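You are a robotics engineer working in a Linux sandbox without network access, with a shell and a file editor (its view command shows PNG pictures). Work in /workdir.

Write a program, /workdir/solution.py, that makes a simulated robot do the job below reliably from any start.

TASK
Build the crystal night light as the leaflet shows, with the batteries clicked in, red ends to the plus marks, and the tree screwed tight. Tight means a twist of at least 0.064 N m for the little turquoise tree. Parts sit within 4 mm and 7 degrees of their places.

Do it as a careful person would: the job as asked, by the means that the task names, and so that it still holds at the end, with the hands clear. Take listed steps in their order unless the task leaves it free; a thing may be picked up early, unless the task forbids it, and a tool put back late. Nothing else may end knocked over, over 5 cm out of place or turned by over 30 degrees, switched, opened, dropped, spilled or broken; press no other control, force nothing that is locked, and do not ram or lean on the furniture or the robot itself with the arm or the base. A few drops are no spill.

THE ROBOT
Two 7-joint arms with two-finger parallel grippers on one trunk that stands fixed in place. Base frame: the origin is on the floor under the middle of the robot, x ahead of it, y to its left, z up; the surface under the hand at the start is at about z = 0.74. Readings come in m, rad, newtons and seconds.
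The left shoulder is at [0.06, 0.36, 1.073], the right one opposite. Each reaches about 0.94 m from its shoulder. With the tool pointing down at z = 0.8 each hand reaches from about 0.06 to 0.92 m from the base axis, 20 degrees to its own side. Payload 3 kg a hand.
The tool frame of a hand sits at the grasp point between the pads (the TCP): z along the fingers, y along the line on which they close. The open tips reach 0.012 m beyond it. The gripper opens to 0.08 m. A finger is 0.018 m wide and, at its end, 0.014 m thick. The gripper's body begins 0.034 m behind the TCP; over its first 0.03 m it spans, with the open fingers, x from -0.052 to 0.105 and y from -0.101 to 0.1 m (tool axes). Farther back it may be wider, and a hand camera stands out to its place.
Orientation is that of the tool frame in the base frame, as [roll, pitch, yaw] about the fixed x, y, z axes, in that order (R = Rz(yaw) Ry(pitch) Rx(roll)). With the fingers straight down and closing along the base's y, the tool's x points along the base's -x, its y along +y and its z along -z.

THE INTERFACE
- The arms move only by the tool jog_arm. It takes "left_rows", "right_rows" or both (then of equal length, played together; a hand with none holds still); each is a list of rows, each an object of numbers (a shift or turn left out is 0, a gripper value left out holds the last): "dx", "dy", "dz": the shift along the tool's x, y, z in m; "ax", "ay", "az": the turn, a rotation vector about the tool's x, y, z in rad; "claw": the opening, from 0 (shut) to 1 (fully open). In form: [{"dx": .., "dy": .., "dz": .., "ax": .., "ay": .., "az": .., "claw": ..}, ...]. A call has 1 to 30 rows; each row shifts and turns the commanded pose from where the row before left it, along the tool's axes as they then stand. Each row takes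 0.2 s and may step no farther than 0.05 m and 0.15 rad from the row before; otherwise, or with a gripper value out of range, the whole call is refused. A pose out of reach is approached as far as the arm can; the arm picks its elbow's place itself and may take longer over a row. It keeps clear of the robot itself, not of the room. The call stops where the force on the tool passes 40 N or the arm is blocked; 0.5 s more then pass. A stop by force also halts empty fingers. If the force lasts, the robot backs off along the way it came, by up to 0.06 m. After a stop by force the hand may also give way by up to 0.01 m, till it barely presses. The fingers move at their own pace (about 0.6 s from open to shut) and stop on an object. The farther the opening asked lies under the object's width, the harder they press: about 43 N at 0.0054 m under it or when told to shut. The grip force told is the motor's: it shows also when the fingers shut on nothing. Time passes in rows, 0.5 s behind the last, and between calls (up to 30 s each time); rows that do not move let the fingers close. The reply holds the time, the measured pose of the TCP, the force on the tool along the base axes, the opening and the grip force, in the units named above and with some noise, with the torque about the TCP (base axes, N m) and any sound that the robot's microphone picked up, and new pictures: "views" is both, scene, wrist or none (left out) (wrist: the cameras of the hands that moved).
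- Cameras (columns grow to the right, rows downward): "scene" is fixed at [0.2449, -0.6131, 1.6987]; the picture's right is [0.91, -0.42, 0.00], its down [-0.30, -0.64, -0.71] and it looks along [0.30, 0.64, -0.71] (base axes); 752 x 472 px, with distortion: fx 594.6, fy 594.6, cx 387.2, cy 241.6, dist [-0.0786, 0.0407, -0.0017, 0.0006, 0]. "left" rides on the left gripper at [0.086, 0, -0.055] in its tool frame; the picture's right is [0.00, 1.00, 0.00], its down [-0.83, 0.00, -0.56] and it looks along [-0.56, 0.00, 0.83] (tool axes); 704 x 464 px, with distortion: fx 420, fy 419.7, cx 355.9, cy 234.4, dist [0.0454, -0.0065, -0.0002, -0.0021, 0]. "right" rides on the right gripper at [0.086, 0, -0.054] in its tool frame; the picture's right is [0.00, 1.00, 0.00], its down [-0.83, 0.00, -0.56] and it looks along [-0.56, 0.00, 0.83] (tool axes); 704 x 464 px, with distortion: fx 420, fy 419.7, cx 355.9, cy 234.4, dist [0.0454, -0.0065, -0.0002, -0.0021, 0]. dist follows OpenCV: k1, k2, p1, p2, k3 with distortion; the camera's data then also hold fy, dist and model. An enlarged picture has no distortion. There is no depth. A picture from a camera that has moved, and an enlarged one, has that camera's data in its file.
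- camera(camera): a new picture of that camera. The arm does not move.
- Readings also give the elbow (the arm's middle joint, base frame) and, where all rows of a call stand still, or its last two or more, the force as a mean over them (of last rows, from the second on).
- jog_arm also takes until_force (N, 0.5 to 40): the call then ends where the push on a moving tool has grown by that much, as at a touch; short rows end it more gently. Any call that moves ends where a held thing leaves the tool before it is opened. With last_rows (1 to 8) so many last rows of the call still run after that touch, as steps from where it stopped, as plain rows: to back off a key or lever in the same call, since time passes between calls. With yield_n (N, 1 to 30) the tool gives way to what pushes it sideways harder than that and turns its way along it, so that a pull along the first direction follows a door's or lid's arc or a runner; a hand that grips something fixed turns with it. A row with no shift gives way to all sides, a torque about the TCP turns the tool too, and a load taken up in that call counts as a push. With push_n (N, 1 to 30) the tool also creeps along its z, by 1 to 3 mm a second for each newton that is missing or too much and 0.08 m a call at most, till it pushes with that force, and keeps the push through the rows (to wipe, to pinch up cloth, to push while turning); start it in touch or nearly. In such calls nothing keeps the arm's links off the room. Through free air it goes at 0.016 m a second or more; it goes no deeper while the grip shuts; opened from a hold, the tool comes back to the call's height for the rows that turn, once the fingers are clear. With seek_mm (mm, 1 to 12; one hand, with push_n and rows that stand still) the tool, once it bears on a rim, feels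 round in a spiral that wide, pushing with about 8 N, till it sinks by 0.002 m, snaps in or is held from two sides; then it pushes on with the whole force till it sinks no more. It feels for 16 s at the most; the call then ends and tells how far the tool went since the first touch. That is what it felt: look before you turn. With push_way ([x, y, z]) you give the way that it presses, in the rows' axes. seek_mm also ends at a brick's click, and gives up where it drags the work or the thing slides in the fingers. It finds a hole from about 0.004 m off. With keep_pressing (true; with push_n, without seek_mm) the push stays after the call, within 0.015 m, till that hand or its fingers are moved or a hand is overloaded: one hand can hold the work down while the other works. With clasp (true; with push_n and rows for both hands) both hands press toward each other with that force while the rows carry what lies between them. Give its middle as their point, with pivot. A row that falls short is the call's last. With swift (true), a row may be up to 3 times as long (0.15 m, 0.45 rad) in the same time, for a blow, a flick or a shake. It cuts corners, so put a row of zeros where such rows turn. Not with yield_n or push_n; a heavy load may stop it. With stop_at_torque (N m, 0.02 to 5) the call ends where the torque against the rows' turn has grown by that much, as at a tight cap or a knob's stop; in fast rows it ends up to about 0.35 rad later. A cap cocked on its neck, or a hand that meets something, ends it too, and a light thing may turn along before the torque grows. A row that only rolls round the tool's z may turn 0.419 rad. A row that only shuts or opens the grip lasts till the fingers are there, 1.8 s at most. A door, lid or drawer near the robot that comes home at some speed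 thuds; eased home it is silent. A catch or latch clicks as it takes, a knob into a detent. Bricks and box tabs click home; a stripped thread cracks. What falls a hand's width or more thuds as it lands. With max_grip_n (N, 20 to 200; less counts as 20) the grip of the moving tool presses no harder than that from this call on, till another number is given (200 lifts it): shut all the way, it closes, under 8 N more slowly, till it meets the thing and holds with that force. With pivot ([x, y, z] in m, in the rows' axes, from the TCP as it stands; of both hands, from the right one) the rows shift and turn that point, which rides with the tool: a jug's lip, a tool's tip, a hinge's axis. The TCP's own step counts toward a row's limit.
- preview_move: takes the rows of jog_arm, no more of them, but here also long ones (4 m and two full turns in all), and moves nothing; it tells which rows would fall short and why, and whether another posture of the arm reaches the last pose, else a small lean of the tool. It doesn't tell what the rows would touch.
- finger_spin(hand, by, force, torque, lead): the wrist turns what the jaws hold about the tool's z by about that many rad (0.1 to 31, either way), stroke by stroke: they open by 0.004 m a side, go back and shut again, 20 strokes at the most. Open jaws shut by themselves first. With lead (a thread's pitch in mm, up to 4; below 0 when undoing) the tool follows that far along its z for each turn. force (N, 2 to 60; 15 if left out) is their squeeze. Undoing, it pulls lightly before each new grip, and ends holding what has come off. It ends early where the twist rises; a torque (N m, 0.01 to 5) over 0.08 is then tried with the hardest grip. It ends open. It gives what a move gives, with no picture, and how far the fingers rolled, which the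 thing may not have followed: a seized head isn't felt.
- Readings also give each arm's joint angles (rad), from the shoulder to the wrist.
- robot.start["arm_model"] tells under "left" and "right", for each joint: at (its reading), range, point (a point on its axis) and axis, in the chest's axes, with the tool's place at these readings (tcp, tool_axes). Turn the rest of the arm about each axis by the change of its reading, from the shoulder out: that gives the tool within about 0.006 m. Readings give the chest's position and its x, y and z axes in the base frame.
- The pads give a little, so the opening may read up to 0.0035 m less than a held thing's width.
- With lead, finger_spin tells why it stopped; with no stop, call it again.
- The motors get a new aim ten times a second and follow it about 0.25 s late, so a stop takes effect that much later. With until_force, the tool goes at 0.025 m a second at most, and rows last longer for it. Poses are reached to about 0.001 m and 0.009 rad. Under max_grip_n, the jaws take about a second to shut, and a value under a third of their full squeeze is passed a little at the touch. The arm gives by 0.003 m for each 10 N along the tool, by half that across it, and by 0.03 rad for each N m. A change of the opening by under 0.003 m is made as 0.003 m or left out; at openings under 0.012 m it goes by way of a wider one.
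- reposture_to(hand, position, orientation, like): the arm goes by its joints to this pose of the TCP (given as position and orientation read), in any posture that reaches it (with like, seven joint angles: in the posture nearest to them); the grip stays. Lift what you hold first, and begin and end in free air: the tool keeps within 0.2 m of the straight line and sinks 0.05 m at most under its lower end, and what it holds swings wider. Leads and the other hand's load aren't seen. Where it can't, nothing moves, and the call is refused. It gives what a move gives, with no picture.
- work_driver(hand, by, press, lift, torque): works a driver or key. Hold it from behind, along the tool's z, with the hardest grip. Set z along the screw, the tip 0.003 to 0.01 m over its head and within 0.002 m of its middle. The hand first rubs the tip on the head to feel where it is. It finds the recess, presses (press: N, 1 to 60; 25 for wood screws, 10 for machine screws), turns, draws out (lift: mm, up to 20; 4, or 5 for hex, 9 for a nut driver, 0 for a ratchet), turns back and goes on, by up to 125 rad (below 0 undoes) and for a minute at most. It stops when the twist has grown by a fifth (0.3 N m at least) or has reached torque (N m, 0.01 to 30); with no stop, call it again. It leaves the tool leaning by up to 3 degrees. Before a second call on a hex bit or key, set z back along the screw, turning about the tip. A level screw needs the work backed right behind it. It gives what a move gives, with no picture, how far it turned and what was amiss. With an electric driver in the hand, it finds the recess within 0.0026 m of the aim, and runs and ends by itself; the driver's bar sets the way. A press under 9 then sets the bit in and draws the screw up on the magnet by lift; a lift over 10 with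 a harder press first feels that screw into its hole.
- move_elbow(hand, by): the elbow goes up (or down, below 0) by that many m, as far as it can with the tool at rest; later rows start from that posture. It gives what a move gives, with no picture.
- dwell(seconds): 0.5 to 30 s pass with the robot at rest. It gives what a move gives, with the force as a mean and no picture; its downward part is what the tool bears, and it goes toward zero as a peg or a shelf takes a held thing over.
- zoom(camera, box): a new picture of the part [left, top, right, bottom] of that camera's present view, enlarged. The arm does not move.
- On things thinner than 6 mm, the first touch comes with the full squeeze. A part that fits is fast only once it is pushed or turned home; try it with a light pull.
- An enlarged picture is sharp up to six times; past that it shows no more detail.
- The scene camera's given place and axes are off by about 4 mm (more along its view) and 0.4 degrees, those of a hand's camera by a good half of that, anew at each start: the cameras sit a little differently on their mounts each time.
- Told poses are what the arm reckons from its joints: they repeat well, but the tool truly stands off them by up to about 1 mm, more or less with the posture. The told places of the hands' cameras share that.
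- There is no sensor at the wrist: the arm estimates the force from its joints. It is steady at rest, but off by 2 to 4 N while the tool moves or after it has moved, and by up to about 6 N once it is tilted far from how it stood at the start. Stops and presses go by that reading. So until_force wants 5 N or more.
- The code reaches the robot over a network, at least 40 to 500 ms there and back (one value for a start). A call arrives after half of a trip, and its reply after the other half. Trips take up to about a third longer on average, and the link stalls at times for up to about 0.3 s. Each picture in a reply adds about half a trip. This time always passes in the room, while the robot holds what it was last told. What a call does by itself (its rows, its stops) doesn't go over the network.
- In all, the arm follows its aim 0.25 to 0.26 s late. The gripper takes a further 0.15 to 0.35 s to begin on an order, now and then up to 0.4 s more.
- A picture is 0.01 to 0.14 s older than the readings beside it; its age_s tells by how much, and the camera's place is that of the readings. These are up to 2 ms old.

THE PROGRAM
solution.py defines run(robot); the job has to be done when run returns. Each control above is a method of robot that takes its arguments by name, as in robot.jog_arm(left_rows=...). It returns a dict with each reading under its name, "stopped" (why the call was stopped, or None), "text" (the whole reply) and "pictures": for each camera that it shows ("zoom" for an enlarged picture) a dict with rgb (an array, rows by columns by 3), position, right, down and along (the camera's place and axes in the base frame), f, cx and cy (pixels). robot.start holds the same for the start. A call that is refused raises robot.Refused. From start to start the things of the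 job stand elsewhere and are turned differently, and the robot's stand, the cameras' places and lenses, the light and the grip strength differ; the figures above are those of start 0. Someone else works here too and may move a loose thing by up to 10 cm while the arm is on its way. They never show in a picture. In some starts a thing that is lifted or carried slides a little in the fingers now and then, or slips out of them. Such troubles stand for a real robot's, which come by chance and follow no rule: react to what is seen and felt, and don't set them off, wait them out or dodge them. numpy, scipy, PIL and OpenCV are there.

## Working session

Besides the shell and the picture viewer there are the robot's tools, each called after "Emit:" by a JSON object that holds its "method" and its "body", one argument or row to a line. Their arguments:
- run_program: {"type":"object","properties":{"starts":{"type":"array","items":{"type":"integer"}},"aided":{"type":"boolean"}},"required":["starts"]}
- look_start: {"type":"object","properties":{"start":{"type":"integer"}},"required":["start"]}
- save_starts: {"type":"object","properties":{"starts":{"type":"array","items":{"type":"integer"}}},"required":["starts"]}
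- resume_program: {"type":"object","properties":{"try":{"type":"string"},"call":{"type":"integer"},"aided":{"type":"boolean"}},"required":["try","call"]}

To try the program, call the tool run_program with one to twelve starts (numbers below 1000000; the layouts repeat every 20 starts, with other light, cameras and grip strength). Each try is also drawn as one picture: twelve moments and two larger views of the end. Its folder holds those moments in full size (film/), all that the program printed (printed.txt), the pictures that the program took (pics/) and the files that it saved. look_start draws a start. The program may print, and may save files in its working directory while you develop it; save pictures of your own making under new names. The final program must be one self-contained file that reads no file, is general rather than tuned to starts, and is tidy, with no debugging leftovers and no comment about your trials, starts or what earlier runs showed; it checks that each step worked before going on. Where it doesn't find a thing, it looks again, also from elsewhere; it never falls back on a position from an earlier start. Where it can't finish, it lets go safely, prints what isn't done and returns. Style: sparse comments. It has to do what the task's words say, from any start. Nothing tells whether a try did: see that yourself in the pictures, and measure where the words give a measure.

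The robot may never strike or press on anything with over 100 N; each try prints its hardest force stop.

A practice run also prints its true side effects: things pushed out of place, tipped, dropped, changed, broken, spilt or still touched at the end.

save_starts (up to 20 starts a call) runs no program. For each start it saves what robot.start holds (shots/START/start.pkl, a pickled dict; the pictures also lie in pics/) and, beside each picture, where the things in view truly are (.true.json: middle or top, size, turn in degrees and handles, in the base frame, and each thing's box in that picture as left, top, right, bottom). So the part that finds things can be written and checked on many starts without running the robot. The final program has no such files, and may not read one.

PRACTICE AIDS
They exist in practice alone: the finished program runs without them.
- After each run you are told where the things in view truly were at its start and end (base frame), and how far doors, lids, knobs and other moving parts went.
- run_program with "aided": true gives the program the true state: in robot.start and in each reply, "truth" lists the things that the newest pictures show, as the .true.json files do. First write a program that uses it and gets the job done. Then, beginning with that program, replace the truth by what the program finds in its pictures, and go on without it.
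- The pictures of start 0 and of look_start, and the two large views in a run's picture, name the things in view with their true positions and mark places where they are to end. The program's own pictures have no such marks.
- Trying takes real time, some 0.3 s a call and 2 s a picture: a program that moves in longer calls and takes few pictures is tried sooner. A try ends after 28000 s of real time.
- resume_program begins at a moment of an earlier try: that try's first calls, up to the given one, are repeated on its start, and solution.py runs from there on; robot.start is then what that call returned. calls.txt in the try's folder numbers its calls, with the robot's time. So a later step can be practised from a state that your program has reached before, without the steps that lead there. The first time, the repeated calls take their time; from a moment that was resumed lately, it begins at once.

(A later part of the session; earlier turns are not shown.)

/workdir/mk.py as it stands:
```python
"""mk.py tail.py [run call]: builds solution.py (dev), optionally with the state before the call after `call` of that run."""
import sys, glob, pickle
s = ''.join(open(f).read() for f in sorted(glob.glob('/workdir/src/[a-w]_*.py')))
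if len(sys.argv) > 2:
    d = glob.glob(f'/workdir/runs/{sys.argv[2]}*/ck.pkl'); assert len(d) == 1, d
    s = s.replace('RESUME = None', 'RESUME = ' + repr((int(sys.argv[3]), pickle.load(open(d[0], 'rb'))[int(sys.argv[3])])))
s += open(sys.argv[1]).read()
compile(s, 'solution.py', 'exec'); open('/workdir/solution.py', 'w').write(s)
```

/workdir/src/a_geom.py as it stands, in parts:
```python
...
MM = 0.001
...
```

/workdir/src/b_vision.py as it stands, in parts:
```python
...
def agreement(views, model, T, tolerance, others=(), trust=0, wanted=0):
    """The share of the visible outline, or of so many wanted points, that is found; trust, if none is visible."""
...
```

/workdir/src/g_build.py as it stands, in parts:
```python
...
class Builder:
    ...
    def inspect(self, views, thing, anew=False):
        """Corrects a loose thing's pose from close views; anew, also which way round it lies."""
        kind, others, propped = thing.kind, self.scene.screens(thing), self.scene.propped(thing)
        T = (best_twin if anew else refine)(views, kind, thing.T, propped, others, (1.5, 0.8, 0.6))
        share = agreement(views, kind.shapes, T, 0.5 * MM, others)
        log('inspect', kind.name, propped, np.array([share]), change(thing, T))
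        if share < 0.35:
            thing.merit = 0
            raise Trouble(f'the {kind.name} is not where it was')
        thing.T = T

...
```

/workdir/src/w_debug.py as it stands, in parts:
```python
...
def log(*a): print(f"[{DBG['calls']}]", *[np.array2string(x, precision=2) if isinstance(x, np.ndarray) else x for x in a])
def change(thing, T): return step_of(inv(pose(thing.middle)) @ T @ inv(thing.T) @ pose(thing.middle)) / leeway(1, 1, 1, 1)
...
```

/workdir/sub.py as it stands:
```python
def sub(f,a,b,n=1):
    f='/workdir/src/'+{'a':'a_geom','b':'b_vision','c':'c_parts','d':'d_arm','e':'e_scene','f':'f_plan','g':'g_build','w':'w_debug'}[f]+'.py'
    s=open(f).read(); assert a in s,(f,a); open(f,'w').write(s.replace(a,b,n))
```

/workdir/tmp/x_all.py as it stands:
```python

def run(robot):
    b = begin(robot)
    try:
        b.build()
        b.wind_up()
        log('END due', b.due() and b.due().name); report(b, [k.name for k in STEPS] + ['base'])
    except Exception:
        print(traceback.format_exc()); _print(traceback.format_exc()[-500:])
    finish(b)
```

View /workdir/runs/044_start78/film.png

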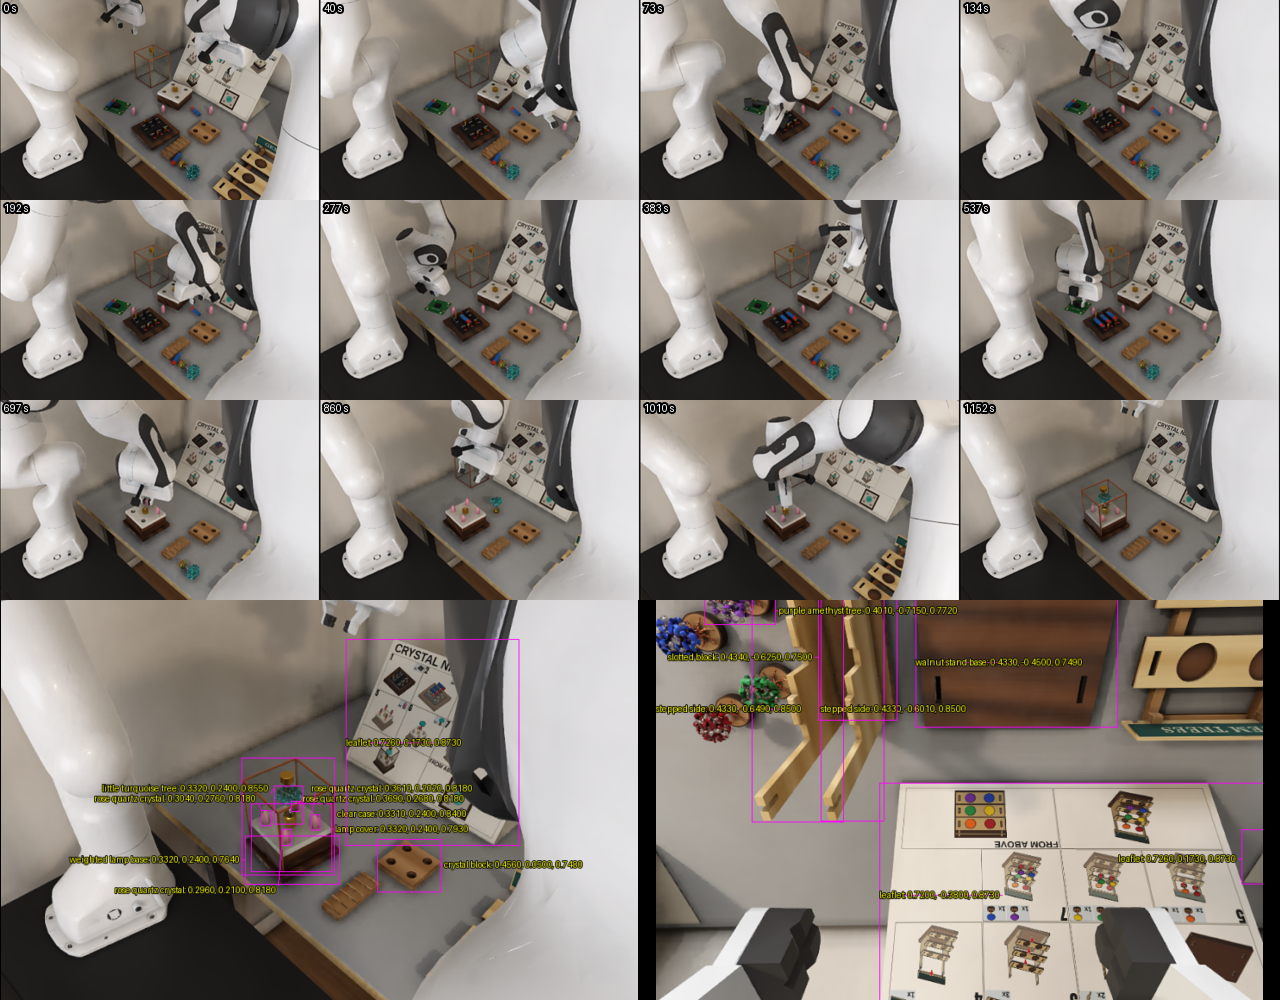

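```bash
cd /workdir && python - <<'E'
from sub import sub
sub('g','''        log('inspect', kind.name, propped, np.array([share]), change(thing, T))
        if share < 0.35:
''','''        latest = agreement(views[-1:], kind.shapes, T, MM, others)
        log('inspect', kind.name, propped, np.array([share, latest]), change(thing, T))
        if min(share, latest) < 0.35:
''')
E
python mk.py tmp/x_all.py; cat sm.py
```

```text
"""sm.py run: compact summary"""
import sys,glob,re
for f in sorted(glob.glob(f'/workdir/runs/{sys.argv[1]}*/log.txt')):
    print('##',f.split('/')[-2]); out=''
    for l in open(f):
        l=l.rstrip()
        if m:=re.match(r'\[(\d+)\] == take (\w+) ([\d.]+) .* lean (\d+) ([\d.]+)',l): out+=f'\n{m[1]} {m[2]} c{m[3]} l{m[4]} w{float(m[5])*1000:.0f}'
        elif m:=re.match(r'\[\d+\] height \[(.*)\]',l): out+=f' h{float(m[1].split()[2]):.1f}'
        elif m:=re.match(r'\[\d+\] rolled (\S+) (.*)',l): out+=f' rolled{float(m[1]):.1f}'+('T' if 'rose to the torque' in m[2] else '['+m[2][:120]+']')
        elif m:=re.match(r'\[\d+\] top (\S+)',l): out+=f' top{float(m[1]):.1f}'
        elif m:=re.match(r'\[\d+\] (seated|load) \w+ (\S+) \[(.*?)\]',l):
            v=[float(x) for x in m[3].split()]; d=sum(x*x for x in v[:3])**.5; a=sum(x*x for x in v[3:])**.5
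            if m[1]=='seated': out+=f' S{m[2]}/{d:.1f}'
            elif float(m[2])<0.7 or d>2.5 or a>3: out+=f' load{m[2]}/{d:.1f}/{a:.0f}'
        elif m:=re.match(r'\[\d+\] carrier (\S+)',l):
            if float(m[1])<0.55: out+=f' car{m[1]}'
        elif m:=re.match(r'\[\d+\] inspect \w+ (\w+) \[(.*?)\]',l):
            s=max(map(float,m[2].split()))
            if s<0.6: out+=f' insp{s}'
        elif 'calibration' in l: out+='\n'+re.sub(r' +',' ',l)
        elif 'glance True' in l: out+='\n'+l
        elif 'REFUSED' in l: out+=' R'
        elif l.startswith('Setback') or 'Error' in l or ' END ' in l: out+='\n'+l[:110]
        elif re.match(r'  \d+ t=',l):
            if m:=re.search(r'WALL=(\S+)',l): out+=f' W{m[1]}' if int(m[1])<8 else ''
            if (m:=re.search(r'dq=(\S+)',l)) and float(m[1])>0.4: out+=f' dq{m[1]}@{l.split()[0]}'
            if (m:=re.search(r'ELBOW=(\S+) room=(\S+)',l)) and int(m[1])>60: out+=f' E{m[1]}/{m[2]}@{l.split()[0]}'
            if 'leant' in l: out+=f' LEANT@{l.split()[0]}'
            if 'seek_' in l: out+=' seek'
            if m:=re.search(r'limit at (\d+) N',l): out+=f' !!{m[1]}N@{l.split()[0]}'
            if m:=re.search(r'heard: (.*?)( stops| fingers|$)',l): out+=f' <{m[1]}>'
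    print(out.strip())
```

Emit:
{"method": "run_program", "body": {
  "starts": [83,84,85,86,87,88,89,90,91,92,93,94]
}}

```text
start 83: the program ran to its end; ended at 816 s after 440 calls; force stops 0; side effects: none; picture: runs/045_start83/film.png
truly, at the start (base frame, m): weighted lamp base middle [0.378, 0.168, 0.764], turned 171.0 degrees; green lamp board middle [0.52, 0.217, 0.746], turned 89.0 degrees; lamp cover middle [0.481, 0.36, 0.775], turned 112.0 degrees; rose quartz crystal middle [0.429, -0.104, 0.759], turned -56.0 degrees; rose quartz crystal middle [0.468, -0.136, 0.759], turned 15.0 degrees; rose quartz crystal middle [0.564, 0.123, 0.759], turned -79.0 degrees; rose quartz crystal middle [0.592, -0.013, 0.759], turned -112.0 degrees; clear case middle [0.65, 0.417, 0.822], turned 41.0 degrees; blue battery middle [0.602, 0.062, 0.747], turned 62.0 degrees; blue battery middle [0.59, 0.225, 0.747], turned -18.0 degrees; blue battery middle [0.495, 0.106, 0.747], turned -80.0 degrees; little turquoise tree middle [0.314, -0.068, 0.761], turned 147.0 degrees; green sign middle [0.581, -0.265, 0.779], turned -90.0 degrees; stand shelf middle [0.512, -0.265, 0.758], turned -90.0 degrees; shelf rest middle [0.461, -0.265, 0.754], turned -90.0 degrees; leaflet middle [0.755, 0.024, 0.873], turned -86.0 degrees
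truly, at the end (base frame, m): weighted lamp base middle [0.379, 0.168, 0.764], turned 170.0 degrees; lamp cover middle [0.379, 0.168, 0.793], turned 81.0 degrees; rose quartz crystal middle [0.416, 0.195, 0.818], turned -9.0 degrees; rose quartz crystal middle [0.351, 0.206, 0.818], turned 52.0 degrees; rose quartz crystal middle [0.406, 0.131, 0.818], turned -69.0 degrees; rose quartz crystal middle [0.341, 0.141, 0.818], turned -129.0 degrees; clear case middle [0.378, 0.168, 0.84], turned -9.0 degrees; little turquoise tree middle [0.379, 0.168, 0.855], turned 108.0 degrees; stepped side middle [0.483, -0.651, 0.85], turned -90.0 degrees; stepped side middle [0.483, -0.699, 0.85], turned -90.0 degrees; walnut stand base middle [0.483, -0.5, 0.749], turned -90.0 degrees; slotted block middle [0.484, -0.675, 0.75], turned -90.0 degrees; purple amethyst tree middle [0.451, -0.765, 0.772], turned -90.0 degrees; stand shelf middle [0.434, -0.265, 0.758], turned -90.0 degrees; green sign middle [0.581, -0.265, 0.779], turned -90.0 degrees; orange carnelian tree middle [0.371, -0.765, 0.772], turned -90.0 degrees
50 Setback: the battery slipped out of the fingers

start 84: the program ran to its end; ended at 2558 s after 1195 calls; force stops 0; side effects: none; picture: runs/045_start84/film.png
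truly, at the start (base frame, m): weighted lamp base middle [0.439, 0.157, 0.764], turned -103.0 degrees; green lamp board middle [0.415, 0.459, 0.746], turned 80.0 degrees; lamp cover middle [0.606, 0.41, 0.775], turned -125.0 degrees; rose quartz crystal middle [0.383, 0.266, 0.759], turned 158.0 degrees; rose quartz crystal middle [0.607, -0.031, 0.759], turned 101.0 degrees; rose quartz crystal middle [0.481, 0.262, 0.759], turned -150.0 degrees; rose quartz crystal middle [0.572, -0.103, 0.759], turned 137.0 degrees; clear case middle [0.788, 0.385, 0.822], turned 40.0 degrees; blue battery middle [0.384, 0.337, 0.747], turned -121.0 degrees; blue battery middle [0.587, 0.103, 0.747], turned 65.0 degrees; blue battery middle [0.573, 0.16, 0.747], turned 175.0 degrees; little turquoise tree middle [0.462, -0.087, 0.761], turned 12.0 degrees; green sign middle [0.581, -0.265, 0.779], turned -90.0 degrees; stand shelf middle [0.512, -0.265, 0.758], turned -90.0 degrees; crystal block middle [0.506, 0.0, 0.748], turned -90.0 degrees; stand shelf middle [0.434, -0.265, 0.758], turned -90.0 degrees
truly, at the end (base frame, m): weighted lamp base middle [0.44, 0.156, 0.764], turned -103.0 degrees; lamp cover middle [0.44, 0.156, 0.793], turned 167.0 degrees; rose quartz crystal middle [0.465, 0.116, 0.818], turned 138.0 degrees; rose quartz crystal middle [0.401, 0.132, 0.818], turned 78.0 degrees; rose quartz crystal middle [0.48, 0.181, 0.818], turned -104.0 degrees; rose quartz crystal middle [0.416, 0.196, 0.818], turned -73.0 degrees; clear case middle [0.441, 0.157, 0.84], turned -13.0 degrees; little turquoise tree middle [0.44, 0.156, 0.855], turned 113.0 degrees; stepped side middle [0.483, -0.651, 0.85], turned -90.0 degrees; stepped side middle [0.483,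 -0.699, 0.85], turned -90.0 degrees; walnut stand base middle [0.483, -0.5, 0.749], turned -90.0 degrees; slotted block middle [0.484, -0.675, 0.75], turned -90.0 degrees; leaflet middle [0.747, 0.063, 0.873], turned -93.0 degrees; purple amethyst tree middle [0.451, -0.765, 0.772], turned -90.0 degrees; stand shelf middle [0.434, -0.265, 0.758], turned -90.0 degrees; green sign middle [0.581, -0.265, 0.779], turned -90.0 degrees
108 Setback: no battery is seen
344 Setback: the hand was stopped: stopped in row 2 (left hand): the held thing left the tool; the commanded pose is now the measured one
447 Setback: the tree did not screw down
474 Setback: the cover is not where it was
481 Setback: the arm was stopped: stopped (left hand): the held thing left the tool; the commanded pose is now the measured one
577 Setback: the crystal is not in its place
598 Setback: the crystal is not where it was
661 Setback: the fingers did not get down to the crystal
721 Setback: the crystal does not go in
733 Setback: the crystal is not where it was
805 Setback: the crystal does not go in
945 Setback: the hand cannot get at the crystal

start 85: the program ran to its end; ended at 986 s after 448 calls; force stops 0; side effects: none; picture: runs/045_start85/film.png
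truly, at the start (base frame, m): weighted lamp base middle [0.36, 0.142, 0.764], turned -166.0 degrees; green lamp board middle [0.359, 0.361, 0.746], turned 141.0 degrees; lamp cover middle [0.496, 0.327, 0.775], turned -98.0 degrees; rose quartz crystal middle [0.638, 0.062, 0.759], turned -174.0 degrees; rose quartz crystal middle [0.381, -0.083, 0.759], turned 103.0 degrees; rose quartz crystal middle [0.5, 0.08, 0.759], turned 141.0 degrees; rose quartz crystal middle [0.535, 0.205, 0.759], turned -1.0 degrees; clear case middle [0.698, 0.441, 0.822], turned -95.0 degrees; blue battery middle [0.495, 0.209, 0.747], turned 102.0 degrees; blue battery middle [0.298, -0.04, 0.747], turned -57.0 degrees; blue battery middle [0.57, 0.081, 0.747], turned -79.0 degrees; little turquoise tree middle [0.457, -0.103, 0.761], turned -156.0 degrees; green sign middle [0.581, -0.265, 0.779], turned -90.0 degrees; leaflet middle [0.781, 0.043, 0.873], turned -96.0 degrees; stand shelf middle [0.512, -0.265, 0.758], turned -90.0 degrees; battery rest middle [0.376, 0.025, 0.748], turned -90.0 degrees
truly, at the end (base frame, m): weighted lamp base middle [0.361, 0.142, 0.764], turned -166.0 degrees; lamp cover middle [0.361, 0.142, 0.793], turned -166.0 degrees; rose quartz crystal middle [0.322, 0.166, 0.818], turned -165.0 degrees; rose quartz crystal middle [0.338, 0.102, 0.818], turned 134.0 degrees; rose quartz crystal middle [0.402, 0.119, 0.818], turned 134.0 degrees; rose quartz crystal middle [0.385, 0.182, 0.818], turned 14.0 degrees; clear case middle [0.362, 0.143, 0.84], turned -166.0 degrees; little turquoise tree middle [0.361, 0.142, 0.855], turned 64.0 degrees; stepped side middle [0.483, -0.651, 0.85], turned -90.0 degrees; stepped side middle [0.483, -0.699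, 0.85], turned -90.0 degrees; walnut stand base middle [0.483, -0.5, 0.749], turned -90.0 degrees; slotted block middle [0.484, -0.675, 0.75], turned -90.0 degrees; purple amethyst tree middle [0.451, -0.765, 0.772], turned -90.0 degrees; stand shelf middle [0.434, -0.265, 0.758], turned -90.0 degrees; green sign middle [0.581, -0.265, 0.779], turned -90.0 degrees; stand shelf middle [0.512, -0.265, 0.758], turned -90.0 degrees

start 86: the program ran to its end; ended at 967 s after 479 calls; force stops 1, the hardest at 40 N; side effects: none; picture: runs/045_start86/film.png
truly, at the start (base frame, m): weighted lamp base middle [0.47, 0.161, 0.764], turned 118.0 degrees; green lamp board middle [0.304, 0.366, 0.746], turned 163.0 degrees; lamp cover middle [0.446, 0.402, 0.775], turned -168.0 degrees; rose quartz crystal middle [0.251, 0.073, 0.759], turned -144.0 degrees; rose quartz crystal middle [0.287, 0.252, 0.759], turned -90.0 degrees; rose quartz crystal middle [0.427, -0.089, 0.759], turned 46.0 degrees; rose quartz crystal middle [0.548, 0.013, 0.747], turned -14.0 degrees; clear case middle [0.668, 0.43, 0.822], turned 84.0 degrees; blue battery middle [0.241, -0.092, 0.747], turned -85.0 degrees; blue battery middle [0.498, -0.098, 0.747], turned 69.0 degrees; blue battery middle [0.279, 0.361, 0.749], turned 86.0 degrees; little turquoise tree middle [0.324, 0.151, 0.761], turned 101.0 degrees; green sign middle [0.531, -0.265, 0.779], turned -90.0 degrees; stand shelf middle [0.462, -0.265, 0.758], turned -90.0 degrees; leaflet middle [0.718, 0.114, 0.873], turned -76.0 degrees; shelf rest middle [0.411, -0.265, 0.754], turned -90.0 degrees
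truly, at the end (base frame, m): weighted lamp base middle [0.47, 0.161, 0.764], turned 118.0 degrees; lamp cover middle [0.47, 0.16, 0.793], turned 118.0 degrees; rose quartz crystal middle [0.457, 0.115, 0.818], turned -123.0 degrees; rose quartz crystal middle [0.426, 0.173, 0.818], turned -62.0 degrees; rose quartz crystal middle [0.515, 0.147, 0.818], turned 59.0 degrees; rose quartz crystal middle [0.483, 0.204, 0.818], turned 118.0 degrees; clear case middle [0.471, 0.159, 0.84], turned 28.0 degrees; little turquoise tree middle [0.47, 0.16, 0.855], turned 35.0 degrees; stepped side middle [0.433, -0.651, 0.85], turned -90.0 degrees; stepped side middle [0.433, -0.699, 0.85], turned -90.0 degrees; walnut stand base middle [0.433, -0.5, 0.749], turned -90.0 degrees; leaflet middle [0.72, -0.43, 0.873], turned -90.0 degrees; slotted block middle [0.434, -0.675, 0.75], turned -90.0 degrees; leaflet middle [0.718, 0.114, 0.873], turned -76.0 degrees; green sign middle [0.531, -0.265, 0.779], turned -90.0 degrees; purple amethyst tree middle [0.401, -0.765, 0.772], turned -90.0 degrees

start 87: the program ran to its end; ended at 2146 s after 956 calls; force stops 1, the hardest at 52 N; side effects: none; picture: runs/045_start87/film.png
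truly, at the start (base frame, m): weighted lamp base middle [0.369, 0.263, 0.764], turned 81.0 degrees; green lamp board middle [0.298, 0.421, 0.746], turned -100.0 degrees; lamp cover middle [0.428, 0.459, 0.775], turned 5.0 degrees; rose quartz crystal middle [0.587, 0.294, 0.759], turned -75.0 degrees; rose quartz crystal middle [0.486, 0.275, 0.759], turned -97.0 degrees; clear case middle [0.664, 0.484, 0.822], turned 171.0 degrees; blue battery middle [0.365, 0.076, 0.747], turned 152.0 degrees; blue battery middle [0.484, 0.217, 0.747], turned 115.0 degrees; blue battery middle [0.317, 0.397, 0.749], turned -98.0 degrees; little turquoise tree middle [0.557, 0.156, 0.761], turned 123.0 degrees; leaflet middle [0.742, 0.181, 0.873], turned -97.0 degrees; crystal block middle [0.456, 0.1, 0.748], turned -90.0 degrees
truly, at the end (base frame, m): weighted lamp base middle [0.368, 0.264, 0.764], turned 81.0 degrees; lamp cover middle [0.368, 0.264, 0.793], turned -8.0 degrees; rose quartz crystal middle [0.33, 0.237, 0.818], turned -69.0 degrees; rose quartz crystal middle [0.339, 0.302, 0.818], turned -127.0 degrees; rose quartz crystal middle [0.395, 0.227, 0.818], turned 112.0 degrees; rose quartz crystal middle [0.404, 0.292, 0.818], turned -68.0 degrees; clear case middle [0.327, 0.461, 0.798], turned -105.0 degrees; little turquoise tree middle [0.368, 0.264, 0.855], turned 120.0 degrees; stepped side middle [0.433, -0.551, 0.85], turned -90.0 degrees; stepped side middle [0.433, -0.599, 0.85], turned -90.0 degrees; slotted block middle [0.434, -0.575, 0.75], turned -90.0 degrees; purple amethyst tree middle [0.401, -0.665, 0.772], turned -90.0 degrees; walnut stand base middle [0.433, -0.4, 0.749], turned -90.0 degrees; leaflet middle [0.72, -0.33, 0.873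], turned -90.0 degrees; leaflet middle [0.748, 0.178, 0.873], turned -99.0 degrees; crystal block middle [0.456, 0.1, 0.748], turned -90.0 degrees
66 Setback: the views of the base disagree
294 Setback: the board is not where it was
466 Setback: the crystal is not where it was
658 Setback: the arm was stopped: stopped (left hand): the held thing left the tool; the commanded pose is now the measured one
834 Setback: the hands cannot get at the case
846 Setback: the hands cannot get at the case
858 Setback: the hands cannot get at the case
870 Setback: the hands cannot get at the case
882 Setback: the hands cannot get at the case
894 Setback: the hands cannot get at the case
906 Setback: the hands cannot get at the case
918 Setback: the hands cannot get at the case
930 Setback: the hands cannot get at the case
942 Setback: the hands cannot get at the case
954 Setback: the hands cannot get at the case

start 88: the program ran to its end; ended at 822 s after 421 calls; force stops 0; side effects: none; picture: runs/045_start88/film.png
truly, at the start (base frame, m): weighted lamp base middle [0.589, 0.217, 0.764], turned 89.0 degrees; green lamp board middle [0.467, 0.434, 0.746], turned 107.0 degrees; lamp cover middle [0.612, 0.432, 0.775], turned -65.0 degrees; rose quartz crystal middle [0.393, 0.019, 0.759], turned -47.0 degrees; rose quartz crystal middle [0.419, 0.339, 0.759], turned 45.0 degrees; rose quartz crystal middle [0.402, 0.214, 0.759], turned -111.0 degrees; rose quartz crystal middle [0.467, 0.205, 0.759], turned 85.0 degrees; clear case middle [0.782, 0.432, 0.822], turned -116.0 degrees; blue battery middle [0.41, 0.16, 0.747], turned -122.0 degrees; blue battery middle [0.503, -0.086, 0.747], turned 31.0 degrees; blue battery middle [0.432,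 0.272, 0.747], turned 134.0 degrees; little turquoise tree middle [0.465, -0.006, 0.761], turned 85.0 degrees; green sign middle [0.681, -0.215, 0.779], turned -90.0 degrees; stand shelf middle [0.612, -0.215, 0.758], turned -90.0 degrees; stand shelf middle [0.534, -0.215, 0.758], turned -90.0 degrees; shelf rest middle [0.561, -0.215, 0.754], turned -90.0 degrees
truly, at the end (base frame, m): weighted lamp base middle [0.588, 0.217, 0.764], turned 89.0 degrees; lamp cover middle [0.588, 0.217, 0.793], turned -90.0 degrees; rose quartz crystal middle [0.555, 0.25, 0.818], turned 0.0 degrees; rose quartz crystal middle [0.621, 0.185, 0.818], turned 60.0 degrees; rose quartz crystal middle [0.621, 0.251, 0.818], turned -60.0 degrees; rose quartz crystal middle [0.556, 0.184, 0.818], turned 120.0 degrees; clear case middle [0.587, 0.217, 0.84], turned -180.0 degrees; little turquoise tree middle [0.588, 0.217, 0.855], turned 140.0 degrees; stepped side middle [0.583, -0.601, 0.85], turned -90.0 degrees; stepped side middle [0.583, -0.649, 0.85], turned -90.0 degrees; walnut stand base middle [0.583, -0.45, 0.749], turned -90.0 degrees; orange carnelian tree middle [0.471, -0.715, 0.772], turned -90.0 degrees; slotted block middle [0.584, -0.625, 0.75], turned -90.0 degrees; purple amethyst tree middle [0.551, -0.715, 0.772], turned -90.0 degrees; leaflet middle [0.844, 0.098, 0.873], turned -99.0 degrees; crystal block middle [0.606, 0.05, 0.748], turned -90.0 degrees

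start 89: the program ran to its end; ended at 878 s after 420 calls; force stops 0; side effects: none; picture: runs/045_start89/film.png
truly, at the start (base frame, m): weighted lamp base middle [0.597, 0.197, 0.764], turned -87.0 degrees; green lamp board middle [0.458, 0.38, 0.746], turned -88.0 degrees; lamp cover middle [0.609, 0.4, 0.775], turned 144.0 degrees; rose quartz crystal middle [0.72, 0.007, 0.759], turned -21.0 degrees; rose quartz crystal middle [0.464, 0.236, 0.759], turned -59.0 degrees; rose quartz crystal middle [0.685, -0.018, 0.759], turned 68.0 degrees; rose quartz crystal middle [0.683, 0.059, 0.759], turned 87.0 degrees; clear case middle [0.799, 0.49, 0.822], turned -81.0 degrees; blue battery middle [0.415, 0.429, 0.747], turned 18.0 degrees; blue battery middle [0.414, 0.166, 0.747], turned -44.0 degrees; blue battery middle [0.625, -0.084, 0.747], turned -26.0 degrees; little turquoise tree middle [0.463, 0.005, 0.761], turned 89.0 degrees; stand shelf middle [0.534, -0.215, 0.758], turned -90.0 degrees; stand shelf middle [0.612, -0.215, 0.758], turned -90.0 degrees; stand shelf middle [0.456, -0.215, 0.758], turned -90.0 degrees; shelf rest middle [0.561, -0.215, 0.754], turned -90.0 degrees
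truly, at the end (base frame, m): weighted lamp base middle [0.597, 0.197, 0.764], turned -87.0 degrees; lamp cover middle [0.597, 0.197, 0.793], turned 93.0 degrees; rose quartz crystal middle [0.567, 0.163, 0.818], turned 3.0 degrees; rose quartz crystal middle [0.563, 0.228, 0.818], turned -56.0 degrees; rose quartz crystal middle [0.633, 0.166, 0.818], turned 123.0 degrees; rose quartz crystal middle [0.628, 0.232, 0.818], turned 125.0 degrees; clear case middle [0.598, 0.198, 0.84], turned -87.0 degrees; little turquoise tree middle [0.597, 0.197, 0.855], turned 83.0 degrees; stepped side middle [0.583, -0.601, 0.85], turned -90.0 degrees; stepped side middle [0.583, -0.649, 0.85], turned -90.0 degrees; walnut stand base middle [0.583, -0.45, 0.749], turned -90.0 degrees; orange carnelian tree middle [0.471, -0.715, 0.772], turned -90.0 degrees; slotted block middle [0.584, -0.625, 0.75], turned -90.0 degrees; purple amethyst tree middle [0.551, -0.715, 0.772], turned -90.0 degrees; leaflet middle [0.878, 0.168, 0.873], turned -96.0 degrees; crystal block middle [0.606, 0.05, 0.748], turned -90.0 degrees

start 90: the program ran to its end; ended at 920 s after 481 calls; force stops 0; side effects: none; picture: runs/045_start90/film.png
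truly, at the start (base frame, m): weighted lamp base middle [0.543, 0.196, 0.764], turned 168.0 degrees; green lamp board middle [0.418, 0.345, 0.746], turned -96.0 degrees; lamp cover middle [0.556, 0.403, 0.775], turned 2.0 degrees; rose quartz crystal middle [0.411, 0.133, 0.759], turned -29.0 degrees; rose quartz crystal middle [0.362, 0.094, 0.759], turned -102.0 degrees; rose quartz crystal middle [0.593, 0.072, 0.759], turned 96.0 degrees; rose quartz crystal middle [0.403, -0.051, 0.759], turned -70.0 degrees; clear case middle [0.732, 0.4, 0.822], turned -146.0 degrees; blue battery middle [0.429, -0.113, 0.747], turned 168.0 degrees; blue battery middle [0.365, 0.184, 0.747], turned -49.0 degrees; blue battery middle [0.392, 0.343, 0.749], turned -106.0 degrees; little turquoise tree middle [0.543, -0.098, 0.761], turned 37.0 degrees; crystal block middle [0.556, 0.0, 0.748], turned -90.0 degrees; leaflet middle [0.801, 0.067, 0.873], turned -89.0 degrees; battery rest middle [0.426, 0.025, 0.748], turned -90.0 degrees; green sign middle [0.631, -0.265, 0.779], turned -90.0 degrees
truly, at the end (base frame, m): weighted lamp base middle [0.543, 0.197, 0.764], turned 169.0 degrees; lamp cover middle [0.543, 0.196, 0.793], turned -11.0 degrees; rose quartz crystal middle [0.517, 0.235, 0.818], turned -10.0 degrees; rose quartz crystal middle [0.582, 0.222, 0.818], turned -70.0 degrees; rose quartz crystal middle [0.569, 0.158, 0.818], turned 110.0 degrees; rose quartz crystal middle [0.504, 0.17, 0.818], turned -71.0 degrees; clear case middle [0.542, 0.197, 0.84], turned 169.0 degrees; little turquoise tree middle [0.543, 0.196, 0.855], turned -115.0 degrees; stepped side middle [0.533, -0.651, 0.85], turned -90.0 degrees; walnut stand base middle [0.533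, -0.5, 0.749], turned -90.0 degrees; stepped side middle [0.533, -0.699, 0.85], turned -90.0 degrees; slotted block middle [0.534, -0.675, 0.75], turned -90.0 degrees; leaflet middle [0.801, 0.067, 0.873], turned -89.0 degrees; orange carnelian tree middle [0.421, -0.765, 0.772], turned -90.0 degrees; purple amethyst tree middle [0.501, -0.765, 0.772], turned -90.0 degrees; stand shelf middle [0.484, -0.265, 0.758], turned -90.0 degrees
359 Setback: the tree is not where it was

start 91: the program ran to its end; ended at 883 s after 427 calls; force stops 0; side effects: none; picture: runs/045_start91/film.png
truly, at the start (base frame, m): weighted lamp base middle [0.473, 0.173, 0.764], turned 90.0 degrees; green lamp board middle [0.343, 0.451, 0.746], turned -73.0 degrees; lamp cover middle [0.48, 0.351, 0.775], turned -76.0 degrees; rose quartz crystal middle [0.594, 0.26, 0.759], turned -75.0 degrees; rose quartz crystal middle [0.335, 0.292, 0.759], turned -89.0 degrees; rose quartz crystal middle [0.466, -0.108, 0.759], turned 35.0 degrees; rose quartz crystal middle [0.585, 0.023, 0.759], turned 52.0 degrees; clear case middle [0.655, 0.387, 0.822], turned 82.0 degrees; blue battery middle [0.336, 0.139, 0.747], turned -145.0 degrees; blue battery middle [0.364, 0.209, 0.747], turned -49.0 degrees; blue battery middle [0.379, 0.314, 0.747], turned 123.0 degrees; little turquoise tree middle [0.383, -0.061, 0.761], turned 174.0 degrees; crystal block middle [0.506, 0.0, 0.748], turned -90.0 degrees; battery rest middle [0.376, 0.025, 0.748], turned -90.0 degrees; green sign middle [0.581, -0.265, 0.779], turned -90.0 degrees; stand shelf middle [0.512, -0.265, 0.758], turned -90.0 degrees
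truly, at the end (base frame, m): weighted lamp base middle [0.474, 0.172, 0.764], turned 86.0 degrees; lamp cover middle [0.474, 0.172, 0.793], turned -93.0 degrees; rose quartz crystal middle [0.439, 0.141, 0.818], turned -124.0 degrees; rose quartz crystal middle [0.442, 0.207, 0.818], turned -123.0 degrees; rose quartz crystal middle [0.505, 0.137, 0.818], turned 57.0 degrees; rose quartz crystal middle [0.508, 0.203, 0.818], turned 59.0 degrees; clear case middle [0.473, 0.172, 0.84], turned 87.0 degrees; little turquoise tree middle [0.474, 0.172, 0.855], turned 89.0 degrees; stepped side middle [0.483, -0.651, 0.85], turned -90.0 degrees; stepped side middle [0.483, -0.699, 0.85], turned -90.0 degrees; walnut stand base middle [0.483, -0.5, 0.749], turned -90.0 degrees; slotted block middle [0.484, -0.675, 0.75], turned -90.0 degrees; purple amethyst tree middle [0.451, -0.765, 0.772], turned -90.0 degrees; stand shelf middle [0.434, -0.265, 0.758], turned -90.0 degrees; green sign middle [0.581, -0.265, 0.779], turned -90.0 degrees; stand shelf middle [0.512, -0.265, 0.758], turned -90.0 degrees

start 92: the program ran to its end; ended at 842 s after 436 calls; force stops 0; side effects: none; picture: runs/045_start92/film.png
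truly, at the start (base frame, m): weighted lamp base middle [0.503, 0.209, 0.764], turned -14.0 degrees; green lamp board middle [0.434, 0.375, 0.746], turned 174.0 degrees; lamp cover middle [0.565, 0.373, 0.775], turned -97.0 degrees; rose quartz crystal middle [0.486, -0.075, 0.759], turned -115.0 degrees; rose quartz crystal middle [0.704, 0.175, 0.759], turned 77.0 degrees; rose quartz crystal middle [0.499, 0.082, 0.759], turned -88.0 degrees; rose quartz crystal middle [0.481, -0.132, 0.759], turned 62.0 degrees; clear case middle [0.768, 0.422, 0.822], turned 44.0 degrees; blue battery middle [0.613, -0.09, 0.747], turned -153.0 degrees; blue battery middle [0.684, -0.091, 0.747], turned 7.0 degrees; blue battery middle [0.65, 0.258, 0.747], turned 143.0 degrees; little turquoise tree middle [0.669, 0.088, 0.761], turned -125.0 degrees; green sign middle [0.681, -0.265, 0.779], turned -90.0 degrees; stand shelf middle [0.612, -0.265, 0.758], turned -90.0 degrees; stand shelf middle [0.534, -0.265, 0.758], turned -90.0 degrees; shelf rest middle [0.561, -0.265, 0.754], turned -90.0 degrees
truly, at the end (base frame, m): weighted lamp base middle [0.504, 0.21, 0.764], turned -14.0 degrees; lamp cover middle [0.503, 0.21, 0.793], turned -104.0 degrees; rose quartz crystal middle [0.543, 0.233, 0.818], turned -104.0 degrees; rose quartz crystal middle [0.463, 0.186, 0.818], turned 76.0 degrees; rose quartz crystal middle [0.527, 0.17, 0.818], turned -45.0 degrees; rose quartz crystal middle [0.479, 0.25, 0.818], turned 75.0 degrees; clear case middle [0.502, 0.212, 0.84], turned -14.0 degrees; little turquoise tree middle [0.503, 0.21, 0.855], turned 115.0 degrees; stepped side middle [0.583, -0.651, 0.85], turned -90.0 degrees; walnut stand base middle [0.583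, -0.5, 0.749], turned -90.0 degrees; stepped side middle [0.583, -0.699, 0.85], turned -90.0 degrees; leaflet middle [0.87, 0.104, 0.873], turned -94.0 degrees; slotted block middle [0.584, -0.675, 0.75], turned -90.0 degrees; orange carnelian tree middle [0.471, -0.765, 0.772], turned -90.0 degrees; stand shelf middle [0.456, -0.265, 0.758], turned -90.0 degrees; stand shelf middle [0.534, -0.265, 0.758], turned -90.0 degrees

start 93: the program ran to its end; ended at 772 s after 406 calls; force stops 0; side effects: none; picture: runs/045_start93/film.png
truly, at the start (base frame, m): weighted lamp base middle [0.583, 0.19, 0.764], turned -86.0 degrees; green lamp board middle [0.452, 0.375, 0.746], turned -71.0 degrees; lamp cover middle [0.6, 0.397, 0.775], turned -38.0 degrees; rose quartz crystal middle [0.48, 0.175, 0.759], turned 84.0 degrees; rose quartz crystal middle [0.711, 0.086, 0.759], turned 19.0 degrees; rose quartz crystal middle [0.475, -0.041, 0.759], turned 157.0 degrees; rose quartz crystal middle [0.68, 0.004, 0.759], turned -53.0 degrees; clear case middle [0.807, 0.429, 0.822], turned 155.0 degrees; blue battery middle [0.44, 0.094, 0.747], turned -73.0 degrees; blue battery middle [0.407, -0.101, 0.747], turned -7.0 degrees; blue battery middle [0.445, 0.333, 0.749], turned -40.0 degrees; little turquoise tree middle [0.666, -0.097, 0.761], turned 11.0 degrees; green sign middle [0.681, -0.265, 0.779], turned -90.0 degrees; stand shelf middle [0.534, -0.265, 0.758], turned -90.0 degrees; stand shelf middle [0.612, -0.265, 0.758], turned -90.0 degrees; shelf rest middle [0.561, -0.265, 0.754], turned -90.0 degrees
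truly, at the end (base frame, m): weighted lamp base middle [0.582, 0.188, 0.764], turned -86.0 degrees; lamp cover middle [0.583, 0.187, 0.793], turned -86.0 degrees; rose quartz crystal middle [0.548, 0.218, 0.818], turned 64.0 degrees; rose quartz crystal middle [0.618, 0.157, 0.818], turned 4.0 degrees; rose quartz crystal middle [0.552, 0.152, 0.818], turned -177.0 degrees; rose quartz crystal middle [0.614, 0.222, 0.818], turned 5.0 degrees; clear case middle [0.582, 0.187, 0.84], turned 94.0 degrees; little turquoise tree middle [0.583, 0.187, 0.855], turned 147.0 degrees; stepped side middle [0.583, -0.651, 0.85], turned -90.0 degrees; walnut stand base middle [0.583, -0.5, 0.749], turned -90.0 degrees; stepped side middle [0.583, -0.699, 0.85], turned -90.0 degrees; leaflet middle [0.877, 0.095, 0.873], turned -100.0 degrees; slotted block middle [0.584, -0.675, 0.75], turned -90.0 degrees; orange carnelian tree middle [0.471, -0.765, 0.772], turned -90.0 degrees; stand shelf middle [0.456, -0.265, 0.758], turned -90.0 degrees; purple amethyst tree middle [0.551, -0.765, 0.772], turned -90.0 degrees

start 94: the program ran to its end; ended at 927 s after 423 calls; force stops 0; side effects: none; picture: runs/045_start94/film.png
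truly, at the start (base frame, m): weighted lamp base middle [0.56, 0.213, 0.764], turned -10.0 degrees; green lamp board middle [0.393, 0.286, 0.746], turned -7.0 degrees; lamp cover middle [0.53, 0.443, 0.775], turned 128.0 degrees; rose quartz crystal middle [0.512, 0.333, 0.759], turned -148.0 degrees; rose quartz crystal middle [0.666, 0.103, 0.759], turned 14.0 degrees; rose quartz crystal middle [0.357, 0.212, 0.759], turned -150.0 degrees; rose quartz crystal middle [0.517, 0.097, 0.759], turned 108.0 degrees; clear case middle [0.748, 0.402, 0.822], turned -21.0 degrees; blue battery middle [0.383, 0.283, 0.76], turned 52.0 degrees; blue battery middle [0.364, -0.064, 0.747], turned -6.0 degrees; blue battery middle [0.416, 0.111, 0.747], turned 159.0 degrees; little turquoise tree middle [0.561, -0.092, 0.761], turned 95.0 degrees; crystal block middle [0.556, 0.0, 0.748], turned -90.0 degrees; battery rest middle [0.426, 0.025, 0.748], turned -90.0 degrees; stand shelf middle [0.484, -0.265, 0.758], turned -90.0 degrees; stand shelf middle [0.562, -0.265, 0.758], turned -90.0 degrees
truly, at the end (base frame, m): weighted lamp base middle [0.561, 0.213, 0.764], turned -14.0 degrees; lamp cover middle [0.561, 0.213, 0.793], turned 77.0 degrees; rose quartz crystal middle [0.537, 0.252, 0.818], turned -132.0 degrees; rose quartz crystal middle [0.585, 0.173, 0.818], turned -13.0 degrees; rose quartz crystal middle [0.601, 0.238, 0.818], turned -135.0 degrees; rose quartz crystal middle [0.522, 0.188, 0.818], turned 106.0 degrees; clear case middle [0.562, 0.213, 0.84], turned -13.0 degrees; little turquoise tree middle [0.561, 0.213, 0.855], turned 67.0 degrees; stepped side middle [0.533, -0.651, 0.85], turned -90.0 degrees; walnut stand base middle [0.533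, -0.5, 0.749], turned -90.0 degrees; stepped side middle [0.533, -0.699, 0.85], turned -90.0 degrees; slotted block middle [0.534, -0.675, 0.75], turned -90.0 degrees; orange carnelian tree middle [0.421, -0.765, 0.772], turned -90.0 degrees; leaflet middle [0.822, 0.076, 0.873], turned -100.0 degrees; purple amethyst tree middle [0.501, -0.765, 0.772], turned -90.0 degrees; stand shelf middle [0.484, -0.265, 0.758], turned -90.0 degrees
```

```bash
cd /workdir; python sm.py 045_start84 | cut -c1-220; python sm.py 045_start86 | cut -c1-220; python sm.py 045_start87 | cut -c1-220 | uniq
```

```text
## 045_start84
[39] calibration [-1.1 -1.08 6.36 1.06 -0.37 0.78] [3.49 0.43 0. 0. 0. 1.54] [0.69 0.88 0.8 0.9 ]
49 battery c2.0 l0 w14 h4.6 <snap> h-0.3 S0.92/0.6
77 battery c6.5 l14 w14 h3.2 <snap> h-0.3 S0.91/0.2
Setback: no battery is seen
118 battery c3.4 l0 w14 h5.0 <snap> h-0.1 S0.89/1.2
149 board c2.4 l0 w17 h-0.6 h-0.8 S0.95/0.5
178 cover c1.0 l0 w24 load0.92/9.3/2 car0.53 h0.1 h0.1 S0.98/0.6
205 crystal c1.0 l0 w14 h-1.1 h-1.0 S0.88/0.9
235 crystal c1.4 l0 w14
240 crystal c1.5 l0 w14 h-0.9 h-0.9 S0.88/0.7
268 crystal c1.8 l0 w14 h0.3 h0.2 S0.88/0.8
296 crystal c2.1 l0 w14
301 crystal c2.1 l0 w14 h8.0 seek h-0.9 S0.88/1.8
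333 tree c4.2 l40 w50
Setback: the hand was stopped: stopped in row 2 (left hand): the held thing left the tool; the commanded pose 
358 tree c6.2 l55 w25
388 tree c4.3 l32 w50
416 tree c0.8 l0 w50 load0.68/4.9/1 h5.1 h5.1 <thud> rolled0.0[the jaws are shut, and hold nothing]
Setback: the tree did not screw down
461 crystal c2.0 l5 w14 load0.59/0.3/11 load0.77/0.5/11 car0.26
Setback: the cover is not where it was <thud>
Setback: the arm was stopped: stopped (left hand): the held thing left the tool; the commanded pose is now the
491 crystal c1.1 l2 w14
495 crystal c1.1 l0 w14 h1.2 h1.1 S0.88/0.5
521 crystal c9.2 l32 w16
527 crystal c9.5 l32 w16 load0.83/2.0/11 load0.81/6.4/0 h5.2 seek h-1.3 S0.0/0.0
Setback: the crystal is not in its place
588 crystal c0.9 l1 w14 insp0.42
593 crystal c0.7 l0 w14 insp0.38 insp0.33
Setback: the crystal is not where it was
611 crystal c0.9 l2 w14
616 crystal c1.8 l13 w14 load0.58/0.2/11 h-0.0 h-0.0 S0.86/0.3
647 crystal c1.2 l2 w14 insp0.56
651 crystal c1.1 l7 w14 insp0.53
654 crystal c1.4 l12 w14 insp0.44 insp0.43
Setback: the fingers did not get down to the crystal
673 crystal c5.1 l24 w16
678 crystal c4.8 l24 w16 load0.65/2.0/1 h8.6 seek h8.1 h9.2 seek h8.9 load0.56/1.2/1 h8.2 seek h8.2
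Setback: the crystal does not go in load0.77/2.8/0 insp0.05
Setback: the crystal is not where it was
743 crystal c2.7 l0 w16
768 crystal c10.5 l24 w16 load0.78/4.7/3 h7.1 seek h5.7 h14.5 h13.6
Setback: the crystal does not go in load0.71/0.7/4
829 crystal c9.1 l32 w16
834 crystal c9.1 l32 w16 load0.65/4.5/0 h6.5 seek h-1.0 S0.63/1.3
925 crystal c9.1 l32 w16
Setback: the hand cannot get at the crystal
973 crystal c9.7 l32 w16 insp0.55
1017 crystal c8.0 l24 w16
1020 crystal c5.5 l24 w16
1023 crystal c5.1 l24 w16 load0.73/6.8/4
1046 crystal c10.8 l24 w16 h1.9 h1.8 S0.83/0.1
1081 tree c4.0 l48 w50
1109 tree c0.8 l0 w50 h3.2 h3.2 rolled18.8T S0.73/1.1
1162 case c1.5 l0 w23 dq0.46@1177 car0.44 h-0.1 h-0.2 S0.89/0.3
[1195] END due None
## 045_start86
[35] calibration [-1.9 0.47 -0.3 -2.61 1.6 -1.08] [-1.59 -0.97 0. 0. 0. 3.17] [0.83 0.92 0.85 0.92]
37 battery c1.8 l0 w14 h4.1 <snap> h-0.3 S0.9/0.4
65 battery c3.0 l0 w14 load0.91/0.5/5 h5.3 <snap> h1.8 S0.8/1.4
[114] calibration [ 2.23 -2.36 0.65 2.64 1.01 -0.69] [-0.35 -0.33 0. 0. 0. -2.63] [0.79 0.94 0.87 0.91]
114 battery_R c13.2 l20 w14
120 battery_R c9.5 l20 w14 load0.86/1.2/3 h3.8 !!40N@144 h-0.3 <snap> top-0.5 S0.86/0.9
162 board c3.7 l20 w17 h-0.2 h-0.3 S0.92/0.4
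191 cover c1.1 l0 w24 h0.8 h-0.5 S0.99/0.8
219 crystal c1.0 l0 w14
223 crystal c0.9 l0 w14 h-0.2 h-0.2 S0.88/0.3
249 crystal c1.6 l0 w14 h-0.3 h-0.3 S0.88/0.7
278 crystal c3.1 l20 w14 h0.2 h0.2 S0.85/0.6
304 crystal c3.0 l0 w16
327 crystal c11.2 l24 w16 h1.5 h1.4 S0.83/1.1
361 tree c4.9 l35 w50 load0.77/1.7/3
390 tree c1.4 l0 w50 load0.68/1.8/0 h3.9 h3.9 E144/139@416 E72/169@417 E96/129@418 rolled18.4T S0.72/0.6
447 case c1.0 l0 w23 car0.43 car0.49 h49.6 seek h0.1 S0.88/2.0
[479] END due None
## 045_start87
[66] calibration [-1.58 -1.58 -2.21 -1.66 -2.33 -1.79] [-3.5 0.7 0. 0. 0. -5.82] [0.5 0.41 0.86 0.64]
[66] calibration [-1.7 -0.16 0.48 -0.75 -3.58 -4.44] [-4.18 -0.35 0. 0. 0. -2.2 ] [0.26 0.36 0.43 0.93]
[66] calibration [-1.74 -1.62 -2.27 -1.83 -1.33 -1.35] [-3.49 0.72 0. 0. 0. -5.77] [0.49 0.41 0.86 0.67]
[66] calibration [-1.77 -0.09 0.82 -0.98 -2.84 -4.59] [-3.96 -0.52 0. 0. 0. -2.16] [0.28 0.32 0.39 0.93]
[66] calibration [-1.77 -1.58 -2.34 -1.53 -1.14 -0.76] [-3.49 0.74 0. 0. 0. -6.19] [0.5 0.41 0.86 0.66]
Setback: the views of the base disagree dq0.45@96
[129] calibration [-1.96 -1.67 -2.61 -1.17 -1. 0.39] [-3.86 2.52 0. 0. 0. -4.59] [0.62 0.4 0.87 0.58]
131 battery c2.4 l0 w14 insp0.51 insp0.5 load0.87/5.0/5 car0.48 car0.46 h0.9 <snap> h-2.8 S0.92/3.4
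159 battery c5.3 l0 w14 h4.5 <snap> h-0.6 S0.9/1.8
190 battery c7.7 l10 w14 insp0.53
205 battery c8.2 l10 w14
208 battery c8.3 l10 w14 h3.7 <snap> h-0.7 E77/141@235 S0.9/0.4
249 board c4.9 l10 w17
264 board c5.0 l10 w25 insp0.5
Setback: the board is not where it was
316 board c5.1 l10 w17
327 board c5.1 l10 w17 h-0.5 h-0.5 E82/263@359 S0.94/0.5
364 cover c2.0 l10 w24 !!52N@373 h1.0 h0.9 S0.82/0.5
392 crystal c1.6 l0 w14
397 crystal c1.7 l0 w14 h0.5 h0.5 S0.88/1.2
424 crystal c1.7 l0 w14
428 crystal c1.9 l10 w14
433 crystal c1.9 l10 w14 h0.8 h0.8 S0.86/1.2
459 crystal c2.7 l20 w14
463 crystal c2.8 l20 w14 insp0.49
Setback: the crystal is not where it was
476 crystal c2.7 l20 w14
480 crystal c2.8 l20 w14 h0.1 h0.1 S0.85/0.4
506 crystal c3.1 l10 w14
510 crystal c3.1 l10 w14 h1.2 h1.1 E65/227@532 S0.86/1.2
538 tree c1.2 l0 w50
562 tree c4.5 l28 w50
589 tree c2.1 l0 w50 h3.3 h3.2 rolled18.4T S0.72/1.6 car0.48
645 case c2.2 l0 w23 <thud>
Setback: the arm was stopped: stopped (left hand): the held thing left the tool; the commanded pose is now the car0.5 car0.54 car0.53 car0.52
Setback: the hands cannot get at the case
Setback: the hands cannot get at the case car0.53
Setback: the hands cannot get at the case
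Setback: the hands cannot get at the case car0.51
Setback: the hands cannot get at the case
[956] END due case
```

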